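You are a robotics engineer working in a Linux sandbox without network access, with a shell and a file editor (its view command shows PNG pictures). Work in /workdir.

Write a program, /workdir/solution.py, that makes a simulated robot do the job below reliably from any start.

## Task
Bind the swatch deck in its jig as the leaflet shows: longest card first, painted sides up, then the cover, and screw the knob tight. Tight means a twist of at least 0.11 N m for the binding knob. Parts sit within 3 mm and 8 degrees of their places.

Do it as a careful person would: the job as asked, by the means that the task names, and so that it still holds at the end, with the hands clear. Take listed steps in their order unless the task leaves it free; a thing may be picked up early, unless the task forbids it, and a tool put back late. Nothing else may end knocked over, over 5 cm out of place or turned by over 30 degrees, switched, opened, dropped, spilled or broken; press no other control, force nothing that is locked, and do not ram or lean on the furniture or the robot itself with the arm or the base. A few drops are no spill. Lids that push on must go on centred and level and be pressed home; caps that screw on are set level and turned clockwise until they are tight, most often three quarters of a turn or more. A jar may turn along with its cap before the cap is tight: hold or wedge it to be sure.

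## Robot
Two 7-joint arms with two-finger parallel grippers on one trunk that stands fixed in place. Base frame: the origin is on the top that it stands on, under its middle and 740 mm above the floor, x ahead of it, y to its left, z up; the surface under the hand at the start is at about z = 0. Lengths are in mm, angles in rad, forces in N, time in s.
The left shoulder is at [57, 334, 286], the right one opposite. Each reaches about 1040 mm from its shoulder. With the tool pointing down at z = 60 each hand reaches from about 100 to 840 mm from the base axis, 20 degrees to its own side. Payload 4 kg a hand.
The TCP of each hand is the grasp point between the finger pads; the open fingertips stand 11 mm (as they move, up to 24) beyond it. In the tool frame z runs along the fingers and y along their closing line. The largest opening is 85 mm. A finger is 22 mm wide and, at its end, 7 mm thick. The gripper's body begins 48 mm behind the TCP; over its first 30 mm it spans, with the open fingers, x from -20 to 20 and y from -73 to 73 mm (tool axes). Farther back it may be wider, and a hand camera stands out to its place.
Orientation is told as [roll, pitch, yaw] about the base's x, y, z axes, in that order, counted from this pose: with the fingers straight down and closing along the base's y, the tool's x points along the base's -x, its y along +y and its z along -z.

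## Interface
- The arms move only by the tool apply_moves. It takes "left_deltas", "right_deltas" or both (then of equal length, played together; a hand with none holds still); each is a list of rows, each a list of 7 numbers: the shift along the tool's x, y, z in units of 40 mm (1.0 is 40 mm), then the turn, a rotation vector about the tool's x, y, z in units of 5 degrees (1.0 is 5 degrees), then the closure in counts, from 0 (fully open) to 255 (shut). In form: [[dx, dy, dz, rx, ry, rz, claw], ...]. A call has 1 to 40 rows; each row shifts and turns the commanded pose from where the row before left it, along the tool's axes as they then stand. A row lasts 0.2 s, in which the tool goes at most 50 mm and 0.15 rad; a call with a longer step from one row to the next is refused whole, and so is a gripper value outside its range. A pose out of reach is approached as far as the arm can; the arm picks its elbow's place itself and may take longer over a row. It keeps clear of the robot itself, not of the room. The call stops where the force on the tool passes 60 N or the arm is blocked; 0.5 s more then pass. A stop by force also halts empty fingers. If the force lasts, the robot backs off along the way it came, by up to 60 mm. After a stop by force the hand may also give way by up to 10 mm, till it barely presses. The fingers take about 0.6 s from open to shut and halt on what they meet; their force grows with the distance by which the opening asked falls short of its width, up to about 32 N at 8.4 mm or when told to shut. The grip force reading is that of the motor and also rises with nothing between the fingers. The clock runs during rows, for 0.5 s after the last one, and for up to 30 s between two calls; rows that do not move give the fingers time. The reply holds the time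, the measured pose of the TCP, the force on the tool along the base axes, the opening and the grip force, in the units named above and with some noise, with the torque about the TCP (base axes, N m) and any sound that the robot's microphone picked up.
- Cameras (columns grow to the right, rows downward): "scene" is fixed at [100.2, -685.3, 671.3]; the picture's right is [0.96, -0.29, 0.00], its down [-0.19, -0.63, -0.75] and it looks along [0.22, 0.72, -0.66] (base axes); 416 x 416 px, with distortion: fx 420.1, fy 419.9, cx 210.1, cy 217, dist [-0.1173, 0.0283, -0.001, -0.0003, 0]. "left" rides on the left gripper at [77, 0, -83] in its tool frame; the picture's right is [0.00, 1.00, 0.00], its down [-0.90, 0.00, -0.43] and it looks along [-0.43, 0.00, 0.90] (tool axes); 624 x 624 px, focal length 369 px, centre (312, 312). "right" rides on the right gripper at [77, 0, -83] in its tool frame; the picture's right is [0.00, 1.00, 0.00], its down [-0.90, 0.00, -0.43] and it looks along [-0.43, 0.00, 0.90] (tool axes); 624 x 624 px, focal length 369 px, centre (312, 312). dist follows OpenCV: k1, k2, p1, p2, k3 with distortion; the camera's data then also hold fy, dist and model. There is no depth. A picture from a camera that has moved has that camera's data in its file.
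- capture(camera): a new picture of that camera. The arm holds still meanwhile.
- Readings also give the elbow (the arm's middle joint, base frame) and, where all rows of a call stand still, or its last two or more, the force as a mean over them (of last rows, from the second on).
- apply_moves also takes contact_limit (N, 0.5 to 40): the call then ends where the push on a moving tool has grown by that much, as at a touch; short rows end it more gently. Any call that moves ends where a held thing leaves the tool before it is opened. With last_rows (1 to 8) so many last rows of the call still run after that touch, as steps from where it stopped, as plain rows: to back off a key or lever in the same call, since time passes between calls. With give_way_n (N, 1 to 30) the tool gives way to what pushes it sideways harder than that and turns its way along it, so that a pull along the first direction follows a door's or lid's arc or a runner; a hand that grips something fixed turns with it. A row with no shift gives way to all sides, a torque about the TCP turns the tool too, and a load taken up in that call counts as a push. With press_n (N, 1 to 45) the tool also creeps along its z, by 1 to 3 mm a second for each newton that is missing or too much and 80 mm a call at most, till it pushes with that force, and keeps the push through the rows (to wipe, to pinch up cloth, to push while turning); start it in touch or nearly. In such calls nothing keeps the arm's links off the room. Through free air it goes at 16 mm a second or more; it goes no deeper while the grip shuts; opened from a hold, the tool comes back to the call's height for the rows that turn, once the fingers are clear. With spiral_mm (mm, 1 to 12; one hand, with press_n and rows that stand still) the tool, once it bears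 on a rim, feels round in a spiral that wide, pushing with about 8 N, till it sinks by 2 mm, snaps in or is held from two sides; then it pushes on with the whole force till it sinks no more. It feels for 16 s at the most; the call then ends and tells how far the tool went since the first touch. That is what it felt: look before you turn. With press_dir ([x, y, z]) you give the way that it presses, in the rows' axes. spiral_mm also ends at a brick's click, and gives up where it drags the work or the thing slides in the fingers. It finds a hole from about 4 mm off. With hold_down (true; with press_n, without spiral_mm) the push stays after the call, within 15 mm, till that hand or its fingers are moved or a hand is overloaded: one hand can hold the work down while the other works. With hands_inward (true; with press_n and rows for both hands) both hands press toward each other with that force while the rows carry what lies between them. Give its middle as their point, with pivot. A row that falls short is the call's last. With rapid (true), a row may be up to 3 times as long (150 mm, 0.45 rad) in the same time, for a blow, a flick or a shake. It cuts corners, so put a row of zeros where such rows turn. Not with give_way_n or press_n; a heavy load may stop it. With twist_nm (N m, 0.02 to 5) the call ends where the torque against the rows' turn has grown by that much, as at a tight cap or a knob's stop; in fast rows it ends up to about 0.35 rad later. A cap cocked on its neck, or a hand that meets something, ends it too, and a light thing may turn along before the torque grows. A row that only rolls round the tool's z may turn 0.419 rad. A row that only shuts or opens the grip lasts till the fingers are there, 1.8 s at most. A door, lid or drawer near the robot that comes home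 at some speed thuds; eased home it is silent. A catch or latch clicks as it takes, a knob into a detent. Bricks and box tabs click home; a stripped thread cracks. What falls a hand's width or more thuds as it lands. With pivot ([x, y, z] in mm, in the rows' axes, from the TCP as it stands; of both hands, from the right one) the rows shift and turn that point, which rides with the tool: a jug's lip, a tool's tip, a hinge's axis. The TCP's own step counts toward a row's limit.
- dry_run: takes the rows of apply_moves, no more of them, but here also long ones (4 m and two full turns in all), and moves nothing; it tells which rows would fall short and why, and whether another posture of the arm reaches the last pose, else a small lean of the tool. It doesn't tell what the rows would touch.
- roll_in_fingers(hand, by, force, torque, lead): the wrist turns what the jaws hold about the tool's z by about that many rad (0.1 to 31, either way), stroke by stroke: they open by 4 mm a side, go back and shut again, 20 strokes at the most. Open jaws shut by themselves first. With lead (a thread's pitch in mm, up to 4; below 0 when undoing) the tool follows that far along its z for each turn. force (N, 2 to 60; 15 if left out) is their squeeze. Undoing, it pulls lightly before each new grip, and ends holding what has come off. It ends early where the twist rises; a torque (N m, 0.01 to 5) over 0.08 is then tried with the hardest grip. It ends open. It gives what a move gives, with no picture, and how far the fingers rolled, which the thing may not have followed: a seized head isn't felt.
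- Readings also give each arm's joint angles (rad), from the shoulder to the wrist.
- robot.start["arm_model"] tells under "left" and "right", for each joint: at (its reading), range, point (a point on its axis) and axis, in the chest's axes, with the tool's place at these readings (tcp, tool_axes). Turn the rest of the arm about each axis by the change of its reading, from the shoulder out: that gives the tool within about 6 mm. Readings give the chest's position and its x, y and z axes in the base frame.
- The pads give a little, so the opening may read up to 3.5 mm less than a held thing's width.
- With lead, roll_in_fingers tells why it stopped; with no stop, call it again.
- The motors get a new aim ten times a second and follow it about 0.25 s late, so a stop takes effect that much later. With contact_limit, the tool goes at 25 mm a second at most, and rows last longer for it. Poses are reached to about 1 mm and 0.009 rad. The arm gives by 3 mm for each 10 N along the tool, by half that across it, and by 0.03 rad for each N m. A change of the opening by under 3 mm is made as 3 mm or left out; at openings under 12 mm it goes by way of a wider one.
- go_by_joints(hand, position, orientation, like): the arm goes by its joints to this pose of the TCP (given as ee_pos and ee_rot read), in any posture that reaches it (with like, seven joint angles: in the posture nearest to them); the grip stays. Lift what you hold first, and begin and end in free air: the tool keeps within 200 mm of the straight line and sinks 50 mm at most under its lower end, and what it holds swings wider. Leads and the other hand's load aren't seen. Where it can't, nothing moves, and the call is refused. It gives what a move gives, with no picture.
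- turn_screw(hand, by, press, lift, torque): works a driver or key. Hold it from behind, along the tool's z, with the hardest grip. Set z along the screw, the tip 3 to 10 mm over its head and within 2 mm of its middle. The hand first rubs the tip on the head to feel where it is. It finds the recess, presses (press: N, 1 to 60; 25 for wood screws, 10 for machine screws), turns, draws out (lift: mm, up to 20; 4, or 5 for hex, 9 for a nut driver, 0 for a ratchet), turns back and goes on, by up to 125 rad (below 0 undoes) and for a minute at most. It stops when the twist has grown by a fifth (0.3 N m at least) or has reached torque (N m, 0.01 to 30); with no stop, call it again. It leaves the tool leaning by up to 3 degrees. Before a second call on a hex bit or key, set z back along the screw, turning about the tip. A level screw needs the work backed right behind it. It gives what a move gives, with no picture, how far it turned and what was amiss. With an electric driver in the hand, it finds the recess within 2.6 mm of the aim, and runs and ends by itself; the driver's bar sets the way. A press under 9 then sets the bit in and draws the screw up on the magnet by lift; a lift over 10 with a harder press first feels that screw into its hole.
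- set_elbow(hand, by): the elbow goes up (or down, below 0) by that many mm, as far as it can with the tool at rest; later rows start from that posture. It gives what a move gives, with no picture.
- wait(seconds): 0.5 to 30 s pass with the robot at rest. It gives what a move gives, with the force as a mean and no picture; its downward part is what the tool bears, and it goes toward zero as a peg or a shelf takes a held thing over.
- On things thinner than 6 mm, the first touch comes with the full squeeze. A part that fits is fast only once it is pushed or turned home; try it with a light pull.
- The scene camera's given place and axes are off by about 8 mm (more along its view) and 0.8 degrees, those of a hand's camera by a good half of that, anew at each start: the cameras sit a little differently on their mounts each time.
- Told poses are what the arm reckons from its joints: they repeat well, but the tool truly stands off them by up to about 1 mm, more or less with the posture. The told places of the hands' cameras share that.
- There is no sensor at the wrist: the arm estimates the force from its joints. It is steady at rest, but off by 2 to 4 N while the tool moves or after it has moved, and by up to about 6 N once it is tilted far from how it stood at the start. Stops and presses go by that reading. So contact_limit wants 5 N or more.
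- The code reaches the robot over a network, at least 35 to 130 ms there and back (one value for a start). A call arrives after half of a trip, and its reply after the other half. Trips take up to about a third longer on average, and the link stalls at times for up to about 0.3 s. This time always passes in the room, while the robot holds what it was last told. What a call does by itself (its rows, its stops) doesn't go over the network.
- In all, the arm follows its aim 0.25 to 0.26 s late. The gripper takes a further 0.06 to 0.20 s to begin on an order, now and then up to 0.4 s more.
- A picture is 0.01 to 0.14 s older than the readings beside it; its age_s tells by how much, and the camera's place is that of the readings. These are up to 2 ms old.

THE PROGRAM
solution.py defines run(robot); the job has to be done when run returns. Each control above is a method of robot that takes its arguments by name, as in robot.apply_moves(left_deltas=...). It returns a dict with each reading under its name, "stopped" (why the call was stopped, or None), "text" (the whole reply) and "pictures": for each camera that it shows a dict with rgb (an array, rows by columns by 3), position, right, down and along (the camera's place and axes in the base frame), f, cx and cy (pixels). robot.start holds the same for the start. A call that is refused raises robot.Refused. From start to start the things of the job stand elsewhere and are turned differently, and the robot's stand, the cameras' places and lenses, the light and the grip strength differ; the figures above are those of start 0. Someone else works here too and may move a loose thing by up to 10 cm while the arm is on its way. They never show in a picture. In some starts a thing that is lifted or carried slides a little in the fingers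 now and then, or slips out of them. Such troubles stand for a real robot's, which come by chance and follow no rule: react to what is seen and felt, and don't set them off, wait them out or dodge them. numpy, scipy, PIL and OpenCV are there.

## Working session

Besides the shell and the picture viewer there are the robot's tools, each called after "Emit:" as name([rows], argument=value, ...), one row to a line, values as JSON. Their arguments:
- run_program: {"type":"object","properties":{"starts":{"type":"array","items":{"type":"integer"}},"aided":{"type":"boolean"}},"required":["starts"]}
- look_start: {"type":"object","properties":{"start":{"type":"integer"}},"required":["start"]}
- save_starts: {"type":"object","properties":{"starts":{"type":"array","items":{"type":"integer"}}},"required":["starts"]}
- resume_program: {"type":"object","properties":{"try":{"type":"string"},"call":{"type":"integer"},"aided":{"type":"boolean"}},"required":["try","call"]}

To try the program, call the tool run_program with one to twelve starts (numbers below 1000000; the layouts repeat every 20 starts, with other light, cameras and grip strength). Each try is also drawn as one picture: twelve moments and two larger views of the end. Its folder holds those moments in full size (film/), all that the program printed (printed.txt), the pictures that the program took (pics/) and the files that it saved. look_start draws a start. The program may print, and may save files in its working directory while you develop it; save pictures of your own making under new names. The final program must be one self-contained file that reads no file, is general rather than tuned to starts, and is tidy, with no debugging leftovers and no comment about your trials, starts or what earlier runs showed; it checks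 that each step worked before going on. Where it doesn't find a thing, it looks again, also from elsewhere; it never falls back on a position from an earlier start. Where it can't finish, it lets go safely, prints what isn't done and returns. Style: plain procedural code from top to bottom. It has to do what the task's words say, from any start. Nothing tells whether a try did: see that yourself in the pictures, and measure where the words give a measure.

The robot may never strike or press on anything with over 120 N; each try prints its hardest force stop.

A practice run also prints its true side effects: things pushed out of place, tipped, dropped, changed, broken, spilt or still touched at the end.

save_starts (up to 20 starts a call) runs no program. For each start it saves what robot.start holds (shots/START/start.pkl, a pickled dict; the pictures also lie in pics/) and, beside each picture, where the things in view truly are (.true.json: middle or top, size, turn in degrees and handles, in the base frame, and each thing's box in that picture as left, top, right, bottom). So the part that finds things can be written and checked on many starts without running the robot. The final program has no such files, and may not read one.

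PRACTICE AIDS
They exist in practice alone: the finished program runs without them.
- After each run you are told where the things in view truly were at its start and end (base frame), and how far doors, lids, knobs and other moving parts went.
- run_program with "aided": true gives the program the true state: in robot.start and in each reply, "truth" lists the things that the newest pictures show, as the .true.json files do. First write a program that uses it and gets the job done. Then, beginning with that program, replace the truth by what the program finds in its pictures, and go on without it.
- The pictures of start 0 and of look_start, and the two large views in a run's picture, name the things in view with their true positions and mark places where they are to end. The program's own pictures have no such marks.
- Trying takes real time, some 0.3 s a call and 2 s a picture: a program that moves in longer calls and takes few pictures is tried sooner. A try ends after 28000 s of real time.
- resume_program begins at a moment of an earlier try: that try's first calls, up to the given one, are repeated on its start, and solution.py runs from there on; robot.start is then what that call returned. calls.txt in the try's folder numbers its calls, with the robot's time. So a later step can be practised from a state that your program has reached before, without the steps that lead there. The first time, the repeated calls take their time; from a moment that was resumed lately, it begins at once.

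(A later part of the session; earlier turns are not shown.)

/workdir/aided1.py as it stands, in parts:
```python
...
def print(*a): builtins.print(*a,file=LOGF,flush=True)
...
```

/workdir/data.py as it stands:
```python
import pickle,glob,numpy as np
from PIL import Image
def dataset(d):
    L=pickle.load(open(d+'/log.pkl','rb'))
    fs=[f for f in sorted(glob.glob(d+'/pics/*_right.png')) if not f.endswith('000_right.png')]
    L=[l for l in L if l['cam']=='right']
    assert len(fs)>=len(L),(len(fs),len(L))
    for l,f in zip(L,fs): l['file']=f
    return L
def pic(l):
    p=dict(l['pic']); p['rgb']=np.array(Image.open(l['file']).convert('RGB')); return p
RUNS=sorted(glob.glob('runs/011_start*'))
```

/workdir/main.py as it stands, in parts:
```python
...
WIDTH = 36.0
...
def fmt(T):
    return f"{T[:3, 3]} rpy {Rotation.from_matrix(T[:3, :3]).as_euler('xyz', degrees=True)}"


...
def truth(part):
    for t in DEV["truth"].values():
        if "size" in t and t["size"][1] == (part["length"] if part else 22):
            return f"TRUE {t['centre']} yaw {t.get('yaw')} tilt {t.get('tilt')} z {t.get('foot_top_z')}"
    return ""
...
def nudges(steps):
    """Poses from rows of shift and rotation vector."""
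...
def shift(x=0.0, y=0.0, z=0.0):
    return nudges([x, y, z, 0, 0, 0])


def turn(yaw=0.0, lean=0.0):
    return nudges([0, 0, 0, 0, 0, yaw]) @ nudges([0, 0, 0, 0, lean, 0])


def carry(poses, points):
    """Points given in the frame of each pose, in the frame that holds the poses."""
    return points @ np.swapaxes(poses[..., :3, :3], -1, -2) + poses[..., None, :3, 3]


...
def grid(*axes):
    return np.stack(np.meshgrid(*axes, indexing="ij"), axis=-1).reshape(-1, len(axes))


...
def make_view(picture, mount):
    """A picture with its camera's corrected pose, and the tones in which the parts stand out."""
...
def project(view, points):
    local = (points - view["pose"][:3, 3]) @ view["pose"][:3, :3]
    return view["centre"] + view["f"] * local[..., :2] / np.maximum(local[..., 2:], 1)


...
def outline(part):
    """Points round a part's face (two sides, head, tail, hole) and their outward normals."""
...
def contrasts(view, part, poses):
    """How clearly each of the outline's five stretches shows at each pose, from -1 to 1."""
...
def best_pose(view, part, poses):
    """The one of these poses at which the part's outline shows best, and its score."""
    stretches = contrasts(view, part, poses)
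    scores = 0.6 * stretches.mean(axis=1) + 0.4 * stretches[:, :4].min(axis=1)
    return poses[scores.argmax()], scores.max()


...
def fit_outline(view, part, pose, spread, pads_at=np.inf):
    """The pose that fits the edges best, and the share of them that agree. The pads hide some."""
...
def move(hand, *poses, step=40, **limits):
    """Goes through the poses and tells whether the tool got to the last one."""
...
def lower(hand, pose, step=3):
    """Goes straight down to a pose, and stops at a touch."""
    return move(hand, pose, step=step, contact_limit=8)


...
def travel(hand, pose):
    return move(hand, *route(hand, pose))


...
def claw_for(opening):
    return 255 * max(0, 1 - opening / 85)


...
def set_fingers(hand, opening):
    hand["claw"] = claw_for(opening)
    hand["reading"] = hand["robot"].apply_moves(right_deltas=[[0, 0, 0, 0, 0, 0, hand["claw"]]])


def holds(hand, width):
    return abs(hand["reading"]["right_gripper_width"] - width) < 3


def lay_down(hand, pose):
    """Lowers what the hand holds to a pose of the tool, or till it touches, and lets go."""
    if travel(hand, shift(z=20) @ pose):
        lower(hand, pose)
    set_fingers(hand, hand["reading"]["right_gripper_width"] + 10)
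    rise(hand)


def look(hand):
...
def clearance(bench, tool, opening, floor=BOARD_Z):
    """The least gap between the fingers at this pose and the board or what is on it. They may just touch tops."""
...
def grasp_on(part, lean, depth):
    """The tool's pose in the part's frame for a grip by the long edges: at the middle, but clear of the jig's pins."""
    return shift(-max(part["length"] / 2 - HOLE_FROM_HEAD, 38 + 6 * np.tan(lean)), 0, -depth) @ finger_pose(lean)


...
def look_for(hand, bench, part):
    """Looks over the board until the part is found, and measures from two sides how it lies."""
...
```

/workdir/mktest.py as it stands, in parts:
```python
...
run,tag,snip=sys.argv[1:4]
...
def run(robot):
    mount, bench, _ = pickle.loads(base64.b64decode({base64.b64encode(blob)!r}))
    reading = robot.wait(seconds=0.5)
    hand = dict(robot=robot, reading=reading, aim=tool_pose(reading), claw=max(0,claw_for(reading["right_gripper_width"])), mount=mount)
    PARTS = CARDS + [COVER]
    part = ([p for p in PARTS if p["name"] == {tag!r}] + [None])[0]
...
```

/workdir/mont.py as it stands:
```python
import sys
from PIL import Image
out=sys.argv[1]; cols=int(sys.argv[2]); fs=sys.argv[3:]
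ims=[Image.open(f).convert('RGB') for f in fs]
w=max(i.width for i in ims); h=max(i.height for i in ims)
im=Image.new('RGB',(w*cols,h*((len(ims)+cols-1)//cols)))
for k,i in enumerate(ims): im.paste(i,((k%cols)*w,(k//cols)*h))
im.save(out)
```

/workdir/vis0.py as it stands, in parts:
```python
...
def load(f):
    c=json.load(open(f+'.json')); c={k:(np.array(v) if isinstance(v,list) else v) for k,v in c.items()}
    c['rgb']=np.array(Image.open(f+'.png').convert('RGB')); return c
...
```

```bash
cd /workdir && cat > t15.py <<'E'
import sys,pickle,numpy as np,cv2
import main as M
from data import dataset,pic
L=dataset('runs/047_start75')
st=pickle.load(open('runs/047_start75/states.pkl','rb'))
mount,bench,_=pickle.loads(st['cover'])
part=M.COVER
near = np.linspace(-1.2, 1.2, 5)
play = M.nudges(M.grid(near, near, [0], [0], [0], np.radians(np.arange(-4, 4.1, 0.4))))
ims=[]
for k in (67,68):
    v=M.make_view(pic(L[k]),L[k]['mount'])
    for dz in (0,-1,-2):
        lying = bench["jig"] @ M.shift(z=bench["top"] + part["thick"]+dz) @ play
        p,s=M.best_pose(v,part,lying)
        print(k,dz,s,M.contrasts(v,part,p[None]),M.fmt(np.linalg.inv(bench['jig'])@p))
    im=np.array(v['rgb']).clip(0,255).astype(np.uint8).copy()
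    nv=np.clip(v['navy']*3+100,0,255).astype(np.uint8)
    px=M.project(v,M.carry(p,M.outline(part)[0]))
    c=px.mean(0).astype(int)
    for a in (im,np.dstack([nv]*3)):
        a=cv2.resize(a[c[1]-110:c[1]+110,c[0]-80:c[0]+80],None,fx=3,fy=3)
        for q in px: cv2.circle(a,tuple(((q-c+[80,110]+.5)*3).astype(int)),1,(255,0,0),-1)
        ims.append(a)
cv2.imwrite('m.png',np.hstack(ims)[...,::-1])
E
python3 t15.py
```

```text
67 0 0.5867615 [[0.76 0.84 0.31 0.95 1.  ]] [-1.2 -0.6 50. ] rpy [ 0.   0.  -3.2]
67 -1 0.67064893 [[0.79 0.91 0.44 0.98 1.  ]] [-1.2 -0.6 49. ] rpy [ 0.   0.  -2.8]
67 -2 0.8255017 [[0.88 0.88 0.72 1.   1.  ]] [-1.2  0.6 48. ] rpy [0.  0.  1.6]
68 0 0.5849668 [[0.76 0.89 0.3  0.93 0.99]] [-1.2 -0.6 50. ] rpy [ 0.   0.  -2.8]
68 -1 0.6851124 [[0.77 0.92 0.47 0.97 1.  ]] [-1.2 -0.6 49. ] rpy [ 0.   0.  -2.4]
68 -2 0.7693098 [[0.85 0.93 0.61 0.99 1.  ]] [-1.2 -0.  48. ] rpy [ 0.  0. -0.]
```

View /workdir/m.png

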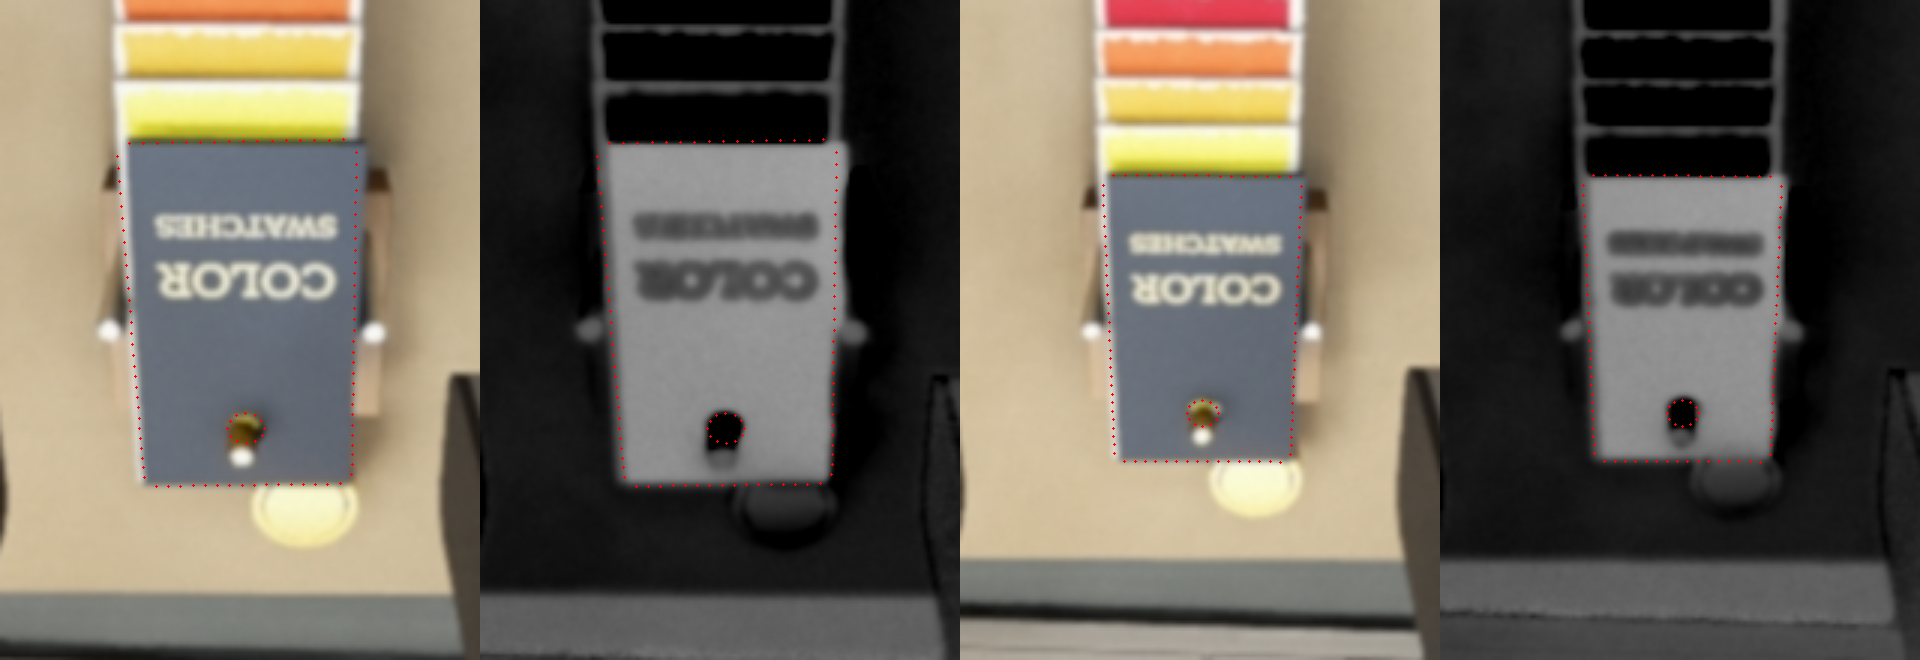

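```bash
cd /workdir && cat > t16.py <<'E'
import sys,pickle,glob,re,numpy as np,cv2,os
from multiprocessing import Pool
import main as M
from data import dataset,pic
f=lambda s:[float(x) for x in re.findall(r'-?\d+\.\d*',s)]
def job(r):
    cv2.setNumThreads(1)
    L=dataset(r); st=pickle.load(open(r+'/states.pkl','rb')); out=[]
    k=None;post=None
    for l in open(r+'/log.txt'):
        if l.startswith('  pic'): k=int(l.split()[1])
        elif l.startswith('====='): tag=l[6:].split(' t ')[0].strip()
        elif l.startswith('stacked'):
            o=f(l); mount,bench,_=pickle.loads(st[tag]); part=[p for p in bench['parts'] if p['name']==tag][0]
            v=M.make_view(pic(L[k]),L[k]['mount']); res=[]
            for xs in (np.linspace(-1.2,1.2,5),np.linspace(-2.4,2.4,13)):
                play=M.nudges(M.grid(xs,np.linspace(-1.2,1.2,5),[0],[0],[0],np.radians(np.arange(-4,4.1,.4))))
                slope=np.arcsin((M.SHOULDER_Z-bench["top"])/(part["length"]-12))
                ly=bench["jig"]@M.shift(z=bench["top"]+part["thick"])@play
                ha=bench["jig"]@M.shift(z=M.SHOULDER_Z+part["thick"])@play@M.turn(lean=-slope)
                res+=[M.best_pose(v,part,p) for p in (ly,ha)]
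            pose,share=M.fit_outline(v,part,max(res[2:],key=lambda x:x[1])[0],np.array([2,2,2,.05,.05,.03]))
            rel=np.linalg.inv(bench['jig'])@pose
            out.append((r[5:],tag,k,[x[1] for x in res],(np.linalg.inv(bench['jig'])@res[2][0])[0,3],rel[0,3],rel[2,3]-bench['top']-part['thick'],np.degrees(np.arcsin(rel[2,0])),share))
    return out
if __name__=='__main__':
    with Pool(os.cpu_count()) as p: R=sum(p.map(job,sorted(glob.glob('runs/04[17]_start*'))),[])
    pickle.dump(R,open('rests.pkl','wb'))
    for r in R:
        s=r[3]
        if r[1]=='cover' or s[2]-s[3]<0.15 or s[0]-s[1]<0.15: print(r[0],r[1][:6],r[2],np.round(s,2),'x %.1f | fit x %.1f dz %.1f pitch %.1f share %.2f'%r[4:])
    for n in ('90','82','74'):
        a=np.array([[r[3][2]-r[3][3],*r[4:8]] for r in R if r[1].startswith(n) and r[3][0]-r[3][1]>0.15]); print(n,a.mean(0).round(2),a.std(0).round(2),a.min(0).round(2),a.max(0).round(2))
E
nproc; time python3 t16.py
```

```text
2
041_start52 90 mm  50 [0.34 0.97 0.36 0.98] x 2.0 | fit x 0.4 dz 8.4 pitch 5.3 share 0.95
041_start52 90 mm  51 [0.35 0.97 0.4  0.97] x 2.0 | fit x 0.2 dz 8.2 pitch 5.3 share 0.95
041_start52 90 mm  52 [0.36 0.97 0.4  0.97] x 2.0 | fit x 0.4 dz 8.0 pitch 5.0 share 0.96
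041_start52 90 mm  53 [0.35 0.96 0.39 0.96] x 2.0 | fit x 0.5 dz 7.8 pitch 5.2 share 0.95
041_start52 cover 72 [0.86 0.43 0.86 0.43] x -1.2 | fit x 0.6 dz -1.6 pitch 0.5 share 0.68
041_start53 106 mm 42 [0.86 0.72 0.86 0.72] x 0.0 | fit x -0.1 dz 0.5 pitch -0.5 share 0.95
041_start53 cover 62 [0.94 0.54 0.94 0.61] x -1.6 | fit x 0.4 dz -1.8 pitch 0.6 share 0.71
041_start54 130 mm 30 [0.19 1.   0.22 1.  ] x 2.4 | fit x 0.8 dz 18.7 pitch 7.8 share 0.93
041_start54 74 mm  63 [0.46 1.   0.46 1.  ] x 1.2 | fit x 0.6 dz 5.2 pitch 2.6 share 0.98
041_start54 cover 68 [0.94 0.65 0.94 0.72] x -0.8 | fit x 0.5 dz -0.9 pitch 0.9 share 0.81
041_start55 cover 62 [0.82 0.52 0.86 0.52] x -1.6 | fit x -3.3 dz 3.9 pitch -3.3 share 0.67
041_start56 cover 62 [0.93 0.75 0.93 0.75] x -0.8 | fit x 0.7 dz -1.4 pitch 0.7 share 0.70
041_start57 cover 62 [0.95 0.54 0.95 0.54] x -0.4 | fit x 0.8 dz -1.2 pitch 0.2 share 0.66
041_start58 cover 62 [0.96 0.55 0.96 0.61] x -1.2 | fit x 0.3 dz -0.9 pitch -0.1 share 0.63
041_start59 cover 62 [0.92 0.47 0.93 0.58] x -1.6 | fit x 0.8 dz -2.3 pitch 1.3 share 0.79
041_start60 cover 62 [0.93 0.52 0.93 0.64] x -1.6 | fit x 0.6 dz -1.8 pitch 0.9 share 0.73
041_start61 106 mm 42 [0.27 1.   0.27 1.  ] x 1.2 | fit x 0.6 dz 12.4 pitch 6.6 share 0.97
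041_start61 90 mm  51 [0.33 1.   0.39 1.  ] x 2.4 | fit x 0.7 dz 8.6 pitch 5.2 share 0.97
041_start61 90 mm  52 [0.33 1.   0.39 1.  ] x 2.4 | fit x 0.6 dz 8.6 pitch 5.4 share 0.97
041_start61 90 mm  53 [0.34 1.   0.38 1.  ] x 2.0 | fit x 0.5 dz 8.4 pitch 5.5 share 0.98
041_start61 cover 66 [0.94 0.62 0.94 0.71] x -0.8 | fit x -0.1 dz -0.4 pitch 0.3 share 0.72
041_start62 74 mm  58 [0.46 1.   0.48 1.  ] x 2.4 | fit x 0.3 dz 5.4 pitch 3.5 share 0.98
041_start62 cover 63 [0.95 0.77 0.95 0.87] x -1.2 | fit x 0.2 dz -1.1 pitch 0.7 share 0.75
041_start63 cover 62 [0.95 0.95 0.97 0.97] x 0.4 | fit x -0.3 dz 1.1 pitch 2.4 share 0.79
047_start64 cover 62 [0.82 0.45 0.84 0.51] x -1.6 | fit x 0.1 dz -1.2 pitch 0.4 share 0.69
047_start65 cover 62 [0.95 0.68 0.95 0.76] x -1.6 | fit x -0.3 dz -1.2 pitch 0.3 share 0.67
047_start66 cover 62 [0.89 0.49 0.96 0.64] x -2.4 | fit x -0.4 dz -1.3 pitch 0.6 share 0.75
047_start67 cover 62 [0.92 0.54 0.93 0.68] x -1.6 | fit x -0.1 dz -0.9 pitch 0.4 share 0.69
047_start68 cover 62 [0.95 0.76 0.95 0.82] x -1.2 | fit x 0.1 dz -0.7 pitch 0.2 share 0.62
047_start69 cover 62 [0.79 0.52 0.84 0.55] x -1.6 | fit x 0.2 dz -1.2 pitch 0.2 share 0.64
047_start70 cover 62 [0.95 0.6  0.95 0.67] x -1.2 | fit x 0.6 dz -1.2 pitch 0.4 share 0.70
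047_start71 cover 62 [0.95 0.77 0.95 0.83] x -0.8 | fit x -0.0 dz -0.5 pitch 0.6 share 0.61
047_start72 cover 62 [0.83 0.36 0.87 0.44] x -1.6 | fit x -0.2 dz -1.1 pitch 0.2 share 0.67
047_start73 154 mm 18 [0.49 0.37 0.49 0.38] x -0.4 | fit x -3.1 dz 2.0 pitch -0.7 share 0.81
047_start74 cover 62 [0.94 0.61 0.94 0.61] x -0.8 | fit x 0.1 dz -0.9 pitch -0.2 share 0.61
047_start75 74 mm  62 [0.85 0.97 0.85 0.97] x 1.2 | fit x -0.9 dz 4.3 pitch 2.6 share 0.95
047_start75 cover 67 [0.59 0.45 0.73 0.49] x -2.4 | fit x -3.6 dz 2.0 pitch -3.6 share 0.72
047_start75 cover 68 [0.58 0.42 0.73 0.48] x -2.4 | fit x -4.6 dz 3.1 pitch -3.5 share 0.78
90 [ 0.53  0.3  -0.44  1.24 -0.86] [0.09 0.71 0.5  0.45 0.44] [ 0.23 -0.8  -1.37  0.52 -1.64] [ 0.65  1.6   0.5   2.22 -0.1 ]
82 [ 0.52  0.24 -0.55  1.28 -0.93] [0.09 0.55 0.4  0.44 0.45] [ 0.25 -1.6  -1.48  0.37 -2.45] [ 0.65  1.2   0.12  2.19 -0.34]
74 [ 0.5   0.43 -0.48  1.25 -0.75] [0.09 0.74 0.39 0.47 0.34] [ 0.27 -1.2  -1.37  0.31 -1.87] [ 0.65  1.6   0.18  2.32 -0.29]
real	0m18.837s
user	0m34.977s
sys	0m1.642s
```

```bash
cd /workdir && cat mktest.py; cat snip.py; cat dropcall.py; tail -12 runs/047_start73/calls.txt | cut -c1-160; python3 - <<'E'
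from data import dataset
L=dataset('runs/047_start73')
import subprocess
subprocess.run(['python3','mont.py','m.png','2',L[21]['file'],L[22]['file']])
E
```

```text
"""mktest.py RUN TAG snippetfile : solution.py = main.py + snippet, with hand/bench as they were at TAG; prints call number"""
import sys,pickle,base64,os,re,numpy as np
run,tag,snip=sys.argv[1:4]
import main as M
if os.path.exists(f'runs/{run}/states.pkl'):
    blob=pickle.load(open(f'runs/{run}/states.pkl','rb'))[tag]
else:
    S=[s for s in pickle.load(open('stacked.pkl','rb')) if s[0].endswith(run) and s[1]['tag']==tag][0]
    blob=pickle.dumps((S[1]['mount'],dict(jig=S[2],places={},risers={},top=21+2*S[3],top_part=M.CARDS[0]),0))
t=pickle.loads(blob)[2]
calls=[l.split() for l in open(f'runs/{run}/calls.txt') if l[0].isdigit()]
print('call',[c[0] for c in calls if float(c[1])<=t+0.06][-1:] )
s=open('main.py').read()+f'''

import base64
def run(robot):
    mount, bench, _ = pickle.loads(base64.b64decode({base64.b64encode(blob)!r}))
    reading = robot.wait(seconds=0.5)
    hand = dict(robot=robot, reading=reading, aim=tool_pose(reading), claw=max(0,claw_for(reading["right_gripper_width"])), mount=mount)
    PARTS = CARDS + [COVER]
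    part = ([p for p in PARTS if p["name"] == {tag!r}] + [None])[0]
'''+''.join('    '+l for l in open(snip))
compile(s,'s','exec'); open('solution.py','w').write(s)
global INJECT
hand["gripped_at"]=None
for k in range(8):
    DEV["dropped"]=set(); INJECT=1
    try: place=find_knob(hand,bench)
    except NotDone as e: print(e, truth(None)); break
    t0=truth(None)
    ok=pick_knob(hand,bench,place); print(k,ok,t0)
    if not ok: continue
    inject(hand, None, bench["jig"] @ shift(z=POST_Z + KNOB_HEIGHT + 14) @ KNOB_GRASP)
    print("   dropped at",hand["aim"][:3,3]); rise(hand)
look_from(hand,bench["jig"]@shift(-20,0,350),lean=.35)
"""dropcall.py RUN TAG : call number at the picture after the drop (NOT HELD)"""
import sys
r,tag=sys.argv[1:3]; t=0; cur=''
for l in open(f'runs/{r}/log.txt'):
    if l.startswith('====='): cur=l[6:]
    if l.startswith('  pic'): t=float(l.split()[-1])
    if l.startswith('NOT HELD') and cur.startswith(tag): break
calls=[l.split() for l in open(f'runs/{r}/calls.txt') if l[0].isdigit()]
print(r,tag,[c[0] for c in calls if float(c[1])<=t+0.06][-1:])
94 105.3 s wait
95 105.3 s capture
96 107.8 s apply_moves
97 108.8 s wait
98 108.9 s capture
99 117.6 s apply_moves
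100 118.6 s wait
101 118.7 s capture
102 120.3 s apply_moves
103 121.3 s wait
104 121.4 s capture
105 136.0 s apply_moves
```

View /workdir/m.png

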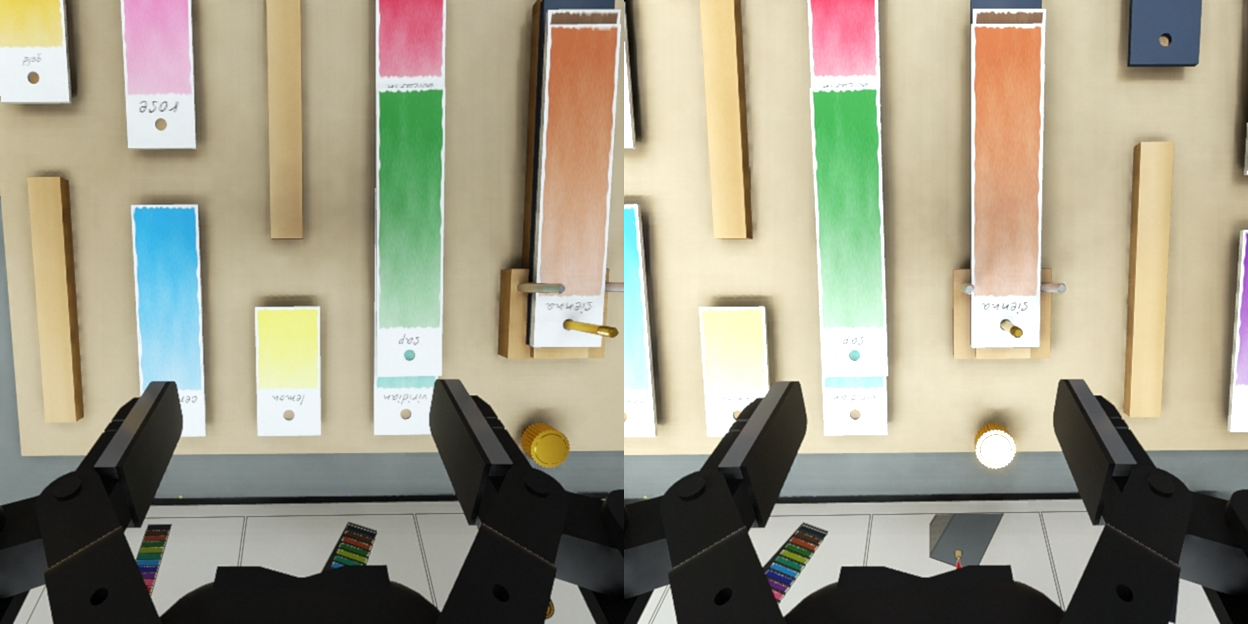

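```bash
cd /workdir && cat > snip.py <<'E'
part=[p for p in bench["parts"] if p["name"]=="154 mm card"][0]
part["place"]=None
place=look_for(hand,bench,part)
best=None
for aside in sorted(np.arange(-76,77,2),key=abs):
    grasp=shift(aside)@grasp_on(part,0,8)
    c=min(clearance(bench, place @ grasp, o) for o in (WIDTH, WIDTH + 7))
    if c>0: print(aside,c)
    if c>1.5 and best is None: best=grasp
grasp=best
hand["claw"]=claw_for(WIDTH+7)
travel(hand,shift(z=18)@place@grasp); lower(hand,place@grasp,step=4); set_fingers(hand,0)
print(hand["reading"]["right_gripper_width"],hand["reading"]["right_grasp_force"])
for z in (15,60,120,200):
    move(hand,shift(z=z)@place@grasp); look(hand); print(z,hand["reading"]["time"],truth(part))
for k in range(3):
    robot.wait(seconds=3); look(hand); print(hand["reading"]["time"],truth(part))
E
python3 mktest.py 047_start73 "154 mm card" snip.py
```

```text
call ['72']
```

Emit:
resume_program(try="047_start73", call=104, aided=true)

```text
start 73: the program ran to its end; ended at 182 s after 37 calls; force stops 0; side effects: swatch sap is still touched; picture: runs/048_start73/film.png
truly, at the start (base frame, mm): umber swatch card middle [354.0, 127.0, 15.0], turned -90.0 degrees; sienna swatch card middle [254.0, -107.0, 15.0], turned -90.0 degrees; sap swatch card middle [362.0, -239.0, 15.0], turned -90.0 degrees; leaf swatch card middle [366.0, 259.0, 15.0], turned -90.0 degrees; viridian swatch card middle [370.0, -41.0, 15.0], turned -90.0 degrees; cerulean swatch card middle [374.0, -173.0, 15.0], turned -90.0 degrees; ultramarine swatch card middle [234.0, 193.0, 15.0], turned -90.0 degrees; violet swatch card middle [382.0, 193.0, 15.0], turned -90.0 degrees; rose swatch card middle [226.0, -173.0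, 15.0], turned -90.0 degrees; alizarin swatch card middle [222.0, -41.0, 15.0], turned -90.0 degrees; burnt orange swatch card middle [218.0, 259.0, 15.0], turned -90.0 degrees; gold swatch card middle [214.0, -239.0, 15.0], turned -90.0 degrees; lemon swatch card middle [402.0, -107.0, 15.0], turned -90.0 degrees; deck cover middle [207.0, 127.0, 16.0], turned -90.0 degrees; binding knob middle [445.0, 39.0, 15.0], turned -135.0 degrees; swatch leaflet middle [583.0, -32.0, 133.0], turned -90.0 degrees
truly, at the end (base frame, mm): umber swatch card middle [302.0, 44.0, 23.0], turned -90.0 degrees; sienna swatch card middle [306.0, 43.0, 25.0], turned -90.0 degrees; sap swatch card middle [326.0, -40.0, 208.0], turned -89.0 degrees; leaf swatch card middle [366.0, 259.0, 15.0], turned -90.0 degrees; viridian swatch card middle [370.0, -40.0, 15.0], turned -90.0 degrees; cerulean swatch card middle [374.0, -173.0, 15.0], turned -90.0 degrees; ultramarine swatch card middle [234.0, 193.0, 15.0], turned -90.0 degrees; violet swatch card middle [382.0, 193.0, 15.0], turned -90.0 degrees; rose swatch card middle [226.0, -173.0, 15.0], turned -90.0 degrees; alizarin swatch card middle [222.0, -41.0, 15.0], turned -90.0 degrees; burnt orange swatch card middle [218.0, 259.0, 15.0], turned -90.0 degrees; gold swatch card middle [214.0, -239.0, 15.0], turned -90.0 degrees; lemon swatch card middle [402.0, -107.0, 15.0], turned -90.0 degrees; deck cover middle [207.0, 127.0, 16.0], turned -90.0 degrees; binding knob middle [445.0, 39.0, 15.0], turned -135.0 degrees; deck back middle [298.0, 43.0, 37.0], turned -90.0 degrees
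-40 1.7013538540426794
-42 2.327122485333348
-44 0.694142232549904
36.0 22.1
15 161.5 TRUE [327.0, -41.0, 32.0] yaw -89.0 tilt 1 z [30.0, 34.0]
60 163.6 TRUE [327.0, -41.0, 68.0] yaw -89.0 tilt 11 z [53.0, 84.0]
120 165.7 TRUE [326.0, -40.0, 128.0] yaw -89.0 tilt 11 z [112.0, 143.0]
200 167.8 TRUE [326.0, -40.0, 208.0] yaw -89.0 tilt 11 z [192.0, 223.0]
172.5 TRUE [326.0, -40.0, 208.0] yaw -89.0 tilt 11 z [192.0, 223.0]
177.2 TRUE [326.0, -40.0, 208.0] yaw -89.0 tilt 11 z [192.0, 223.0]
181.9 TRUE [326.0, -40.0, 208.0] yaw -89.0 tilt 11 z [192.0, 223.0]
```

```bash
cd /workdir; cat > snip.py <<'E'
for aside,depth in ((-55,8),(-70,8),(-82,8),(55,8),(70,8),(82,8),(-70,5.5)):
    part=bench["parts"][0]
    place=look_for(hand,bench,part)
    grasp=shift(aside)@grasp_on(part,0.14,depth)
    hand["claw"]=claw_for(WIDTH+7)
    travel(hand,shift(z=18)@place@grasp); lower(hand,place@grasp,step=4); set_fingers(hand,0)
    print(aside,depth,hand["reading"]["right_gripper_width"],hand["reading"]["right_grasp_force"])
    move(hand,shift(z=130)@place@grasp); robot.wait(seconds=3); look(hand); print("   up",truth(part),hand["reading"]["right_gripper_width"])
    if not holds(hand,WIDTH): break
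    lay_down(hand,part["riser"]@shift(z=.5)@grasp)
    look(hand); print("   down",truth(part))
E
python3 mktest.py 047_start73 "170 mm card" snip.py
```

```text
call ['23']
```

Emit:
resume_program(try="047_start73", call=23, aided=true)

```text
start 73: the program ran to its end; ended at 330 s after 145 calls; force stops 0; side effects: none; picture: runs/049_start73/film.png
truly, at the start (base frame, mm): umber swatch card middle [354.0, 127.0, 15.0], turned -90.0 degrees; sienna swatch card middle [254.0, -107.0, 15.0], turned -90.0 degrees; sap swatch card middle [362.0, -239.0, 15.0], turned -90.0 degrees; leaf swatch card middle [366.0, 259.0, 15.0], turned -90.0 degrees; viridian swatch card middle [370.0, -41.0, 15.0], turned -90.0 degrees; cerulean swatch card middle [374.0, -173.0, 15.0], turned -90.0 degrees; ultramarine swatch card middle [234.0, 193.0, 15.0], turned -90.0 degrees; violet swatch card middle [382.0, 193.0, 15.0], turned -90.0 degrees; rose swatch card middle [226.0, -173.0, 15.0], turned -90.0 degrees; alizarin swatch card middle [222.0, -41.0, 15.0], turned -90.0 degrees; burnt orange swatch card middle [218.0, 259.0, 15.0], turned -90.0 degrees; gold swatch card middle [214.0, -239.0, 15.0], turned -90.0 degrees; lemon swatch card middle [402.0, -107.0, 15.0], turned -90.0 degrees; deck cover middle [207.0, 127.0, 16.0], turned -90.0 degrees; binding knob middle [445.0, 39.0, 15.0], turned -135.0 degrees; swatch leaflet middle [583.0, -32.0, 133.0], turned -90.0 degrees
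truly, at the end (base frame, mm): umber swatch card middle [363.0, 124.0, 15.0], turned -91.0 degrees; sienna swatch card middle [254.0, -107.0, 15.0], turned -90.0 degrees; sap swatch card middle [362.0, -239.0, 15.0], turned -90.0 degrees; leaf swatch card middle [366.0, 259.0, 15.0], turned -90.0 degrees; viridian swatch card middle [370.0, -41.0, 15.0], turned -90.0 degrees; cerulean swatch card middle [374.0, -173.0, 15.0], turned -90.0 degrees; ultramarine swatch card middle [234.0, 193.0, 15.0], turned -90.0 degrees; violet swatch card middle [382.0, 193.0, 15.0], turned -90.0 degrees; rose swatch card middle [226.0, -173.0, 15.0], turned -90.0 degrees; alizarin swatch card middle [222.0, -41.0, 15.0], turned -90.0 degrees; burnt orange swatch card middle [218.0, 259.0, 15.0], turned -90.0 degrees; gold swatch card middle [214.0, -239.0, 15.0], turned -90.0 degrees; lemon swatch card middle [402.0, -107.0, 15.0], turned -90.0 degrees; binding knob middle [445.0, 39.0, 15.0], turned -135.0 degrees; deck back middle [298.0, 43.0, 37.0], turned -90.0 degrees; swatch leaflet middle [583.0, -32.0, 133.0], turned -90.0 degrees
-55 8 36.0 21.7
   up TRUE [354.0, 127.0, 146.0] yaw -90.0 tilt 2 z [144.0, 147.0] 36.0
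   down TRUE [354.0, 126.0, 15.0] yaw -89.0 tilt 0 z [14.0, 16.0]
-70 8 36.0 21.3
   up TRUE [354.0, 125.0, 145.0] yaw -89.0 tilt 1 z [144.0, 147.0] 36.0
   down TRUE [355.0, 126.0, 15.0] yaw -90.0 tilt 0 z [14.0, 16.0]
-82 8 36.0 21.4
   up TRUE [354.0, 125.0, 145.0] yaw -89.0 tilt 1 z [144.0, 146.0] 36.0
   down TRUE [354.0, 127.0, 15.0] yaw -89.0 tilt 0 z [14.0, 16.0]
55 8 36.0 21.4
   up TRUE [354.0, 125.0, 145.0] yaw -90.0 tilt 0 z [144.0, 147.0] 36.0
   down TRUE [354.0, 126.0, 15.0] yaw -90.0 tilt 0 z [14.0, 16.0]
70 8 36.0 21.7
   up TRUE [353.0, 125.0, 145.0] yaw -91.0 tilt 1 z [144.0, 147.0] 36.0
   down TRUE [354.0, 126.0, 15.0] yaw -91.0 tilt 0 z [14.0, 16.0]
82 8 36.0 21.8
   up TRUE [363.0, 124.0, 15.0] yaw -91.0 tilt 0 z [14.0, 16.0] 0.0
```

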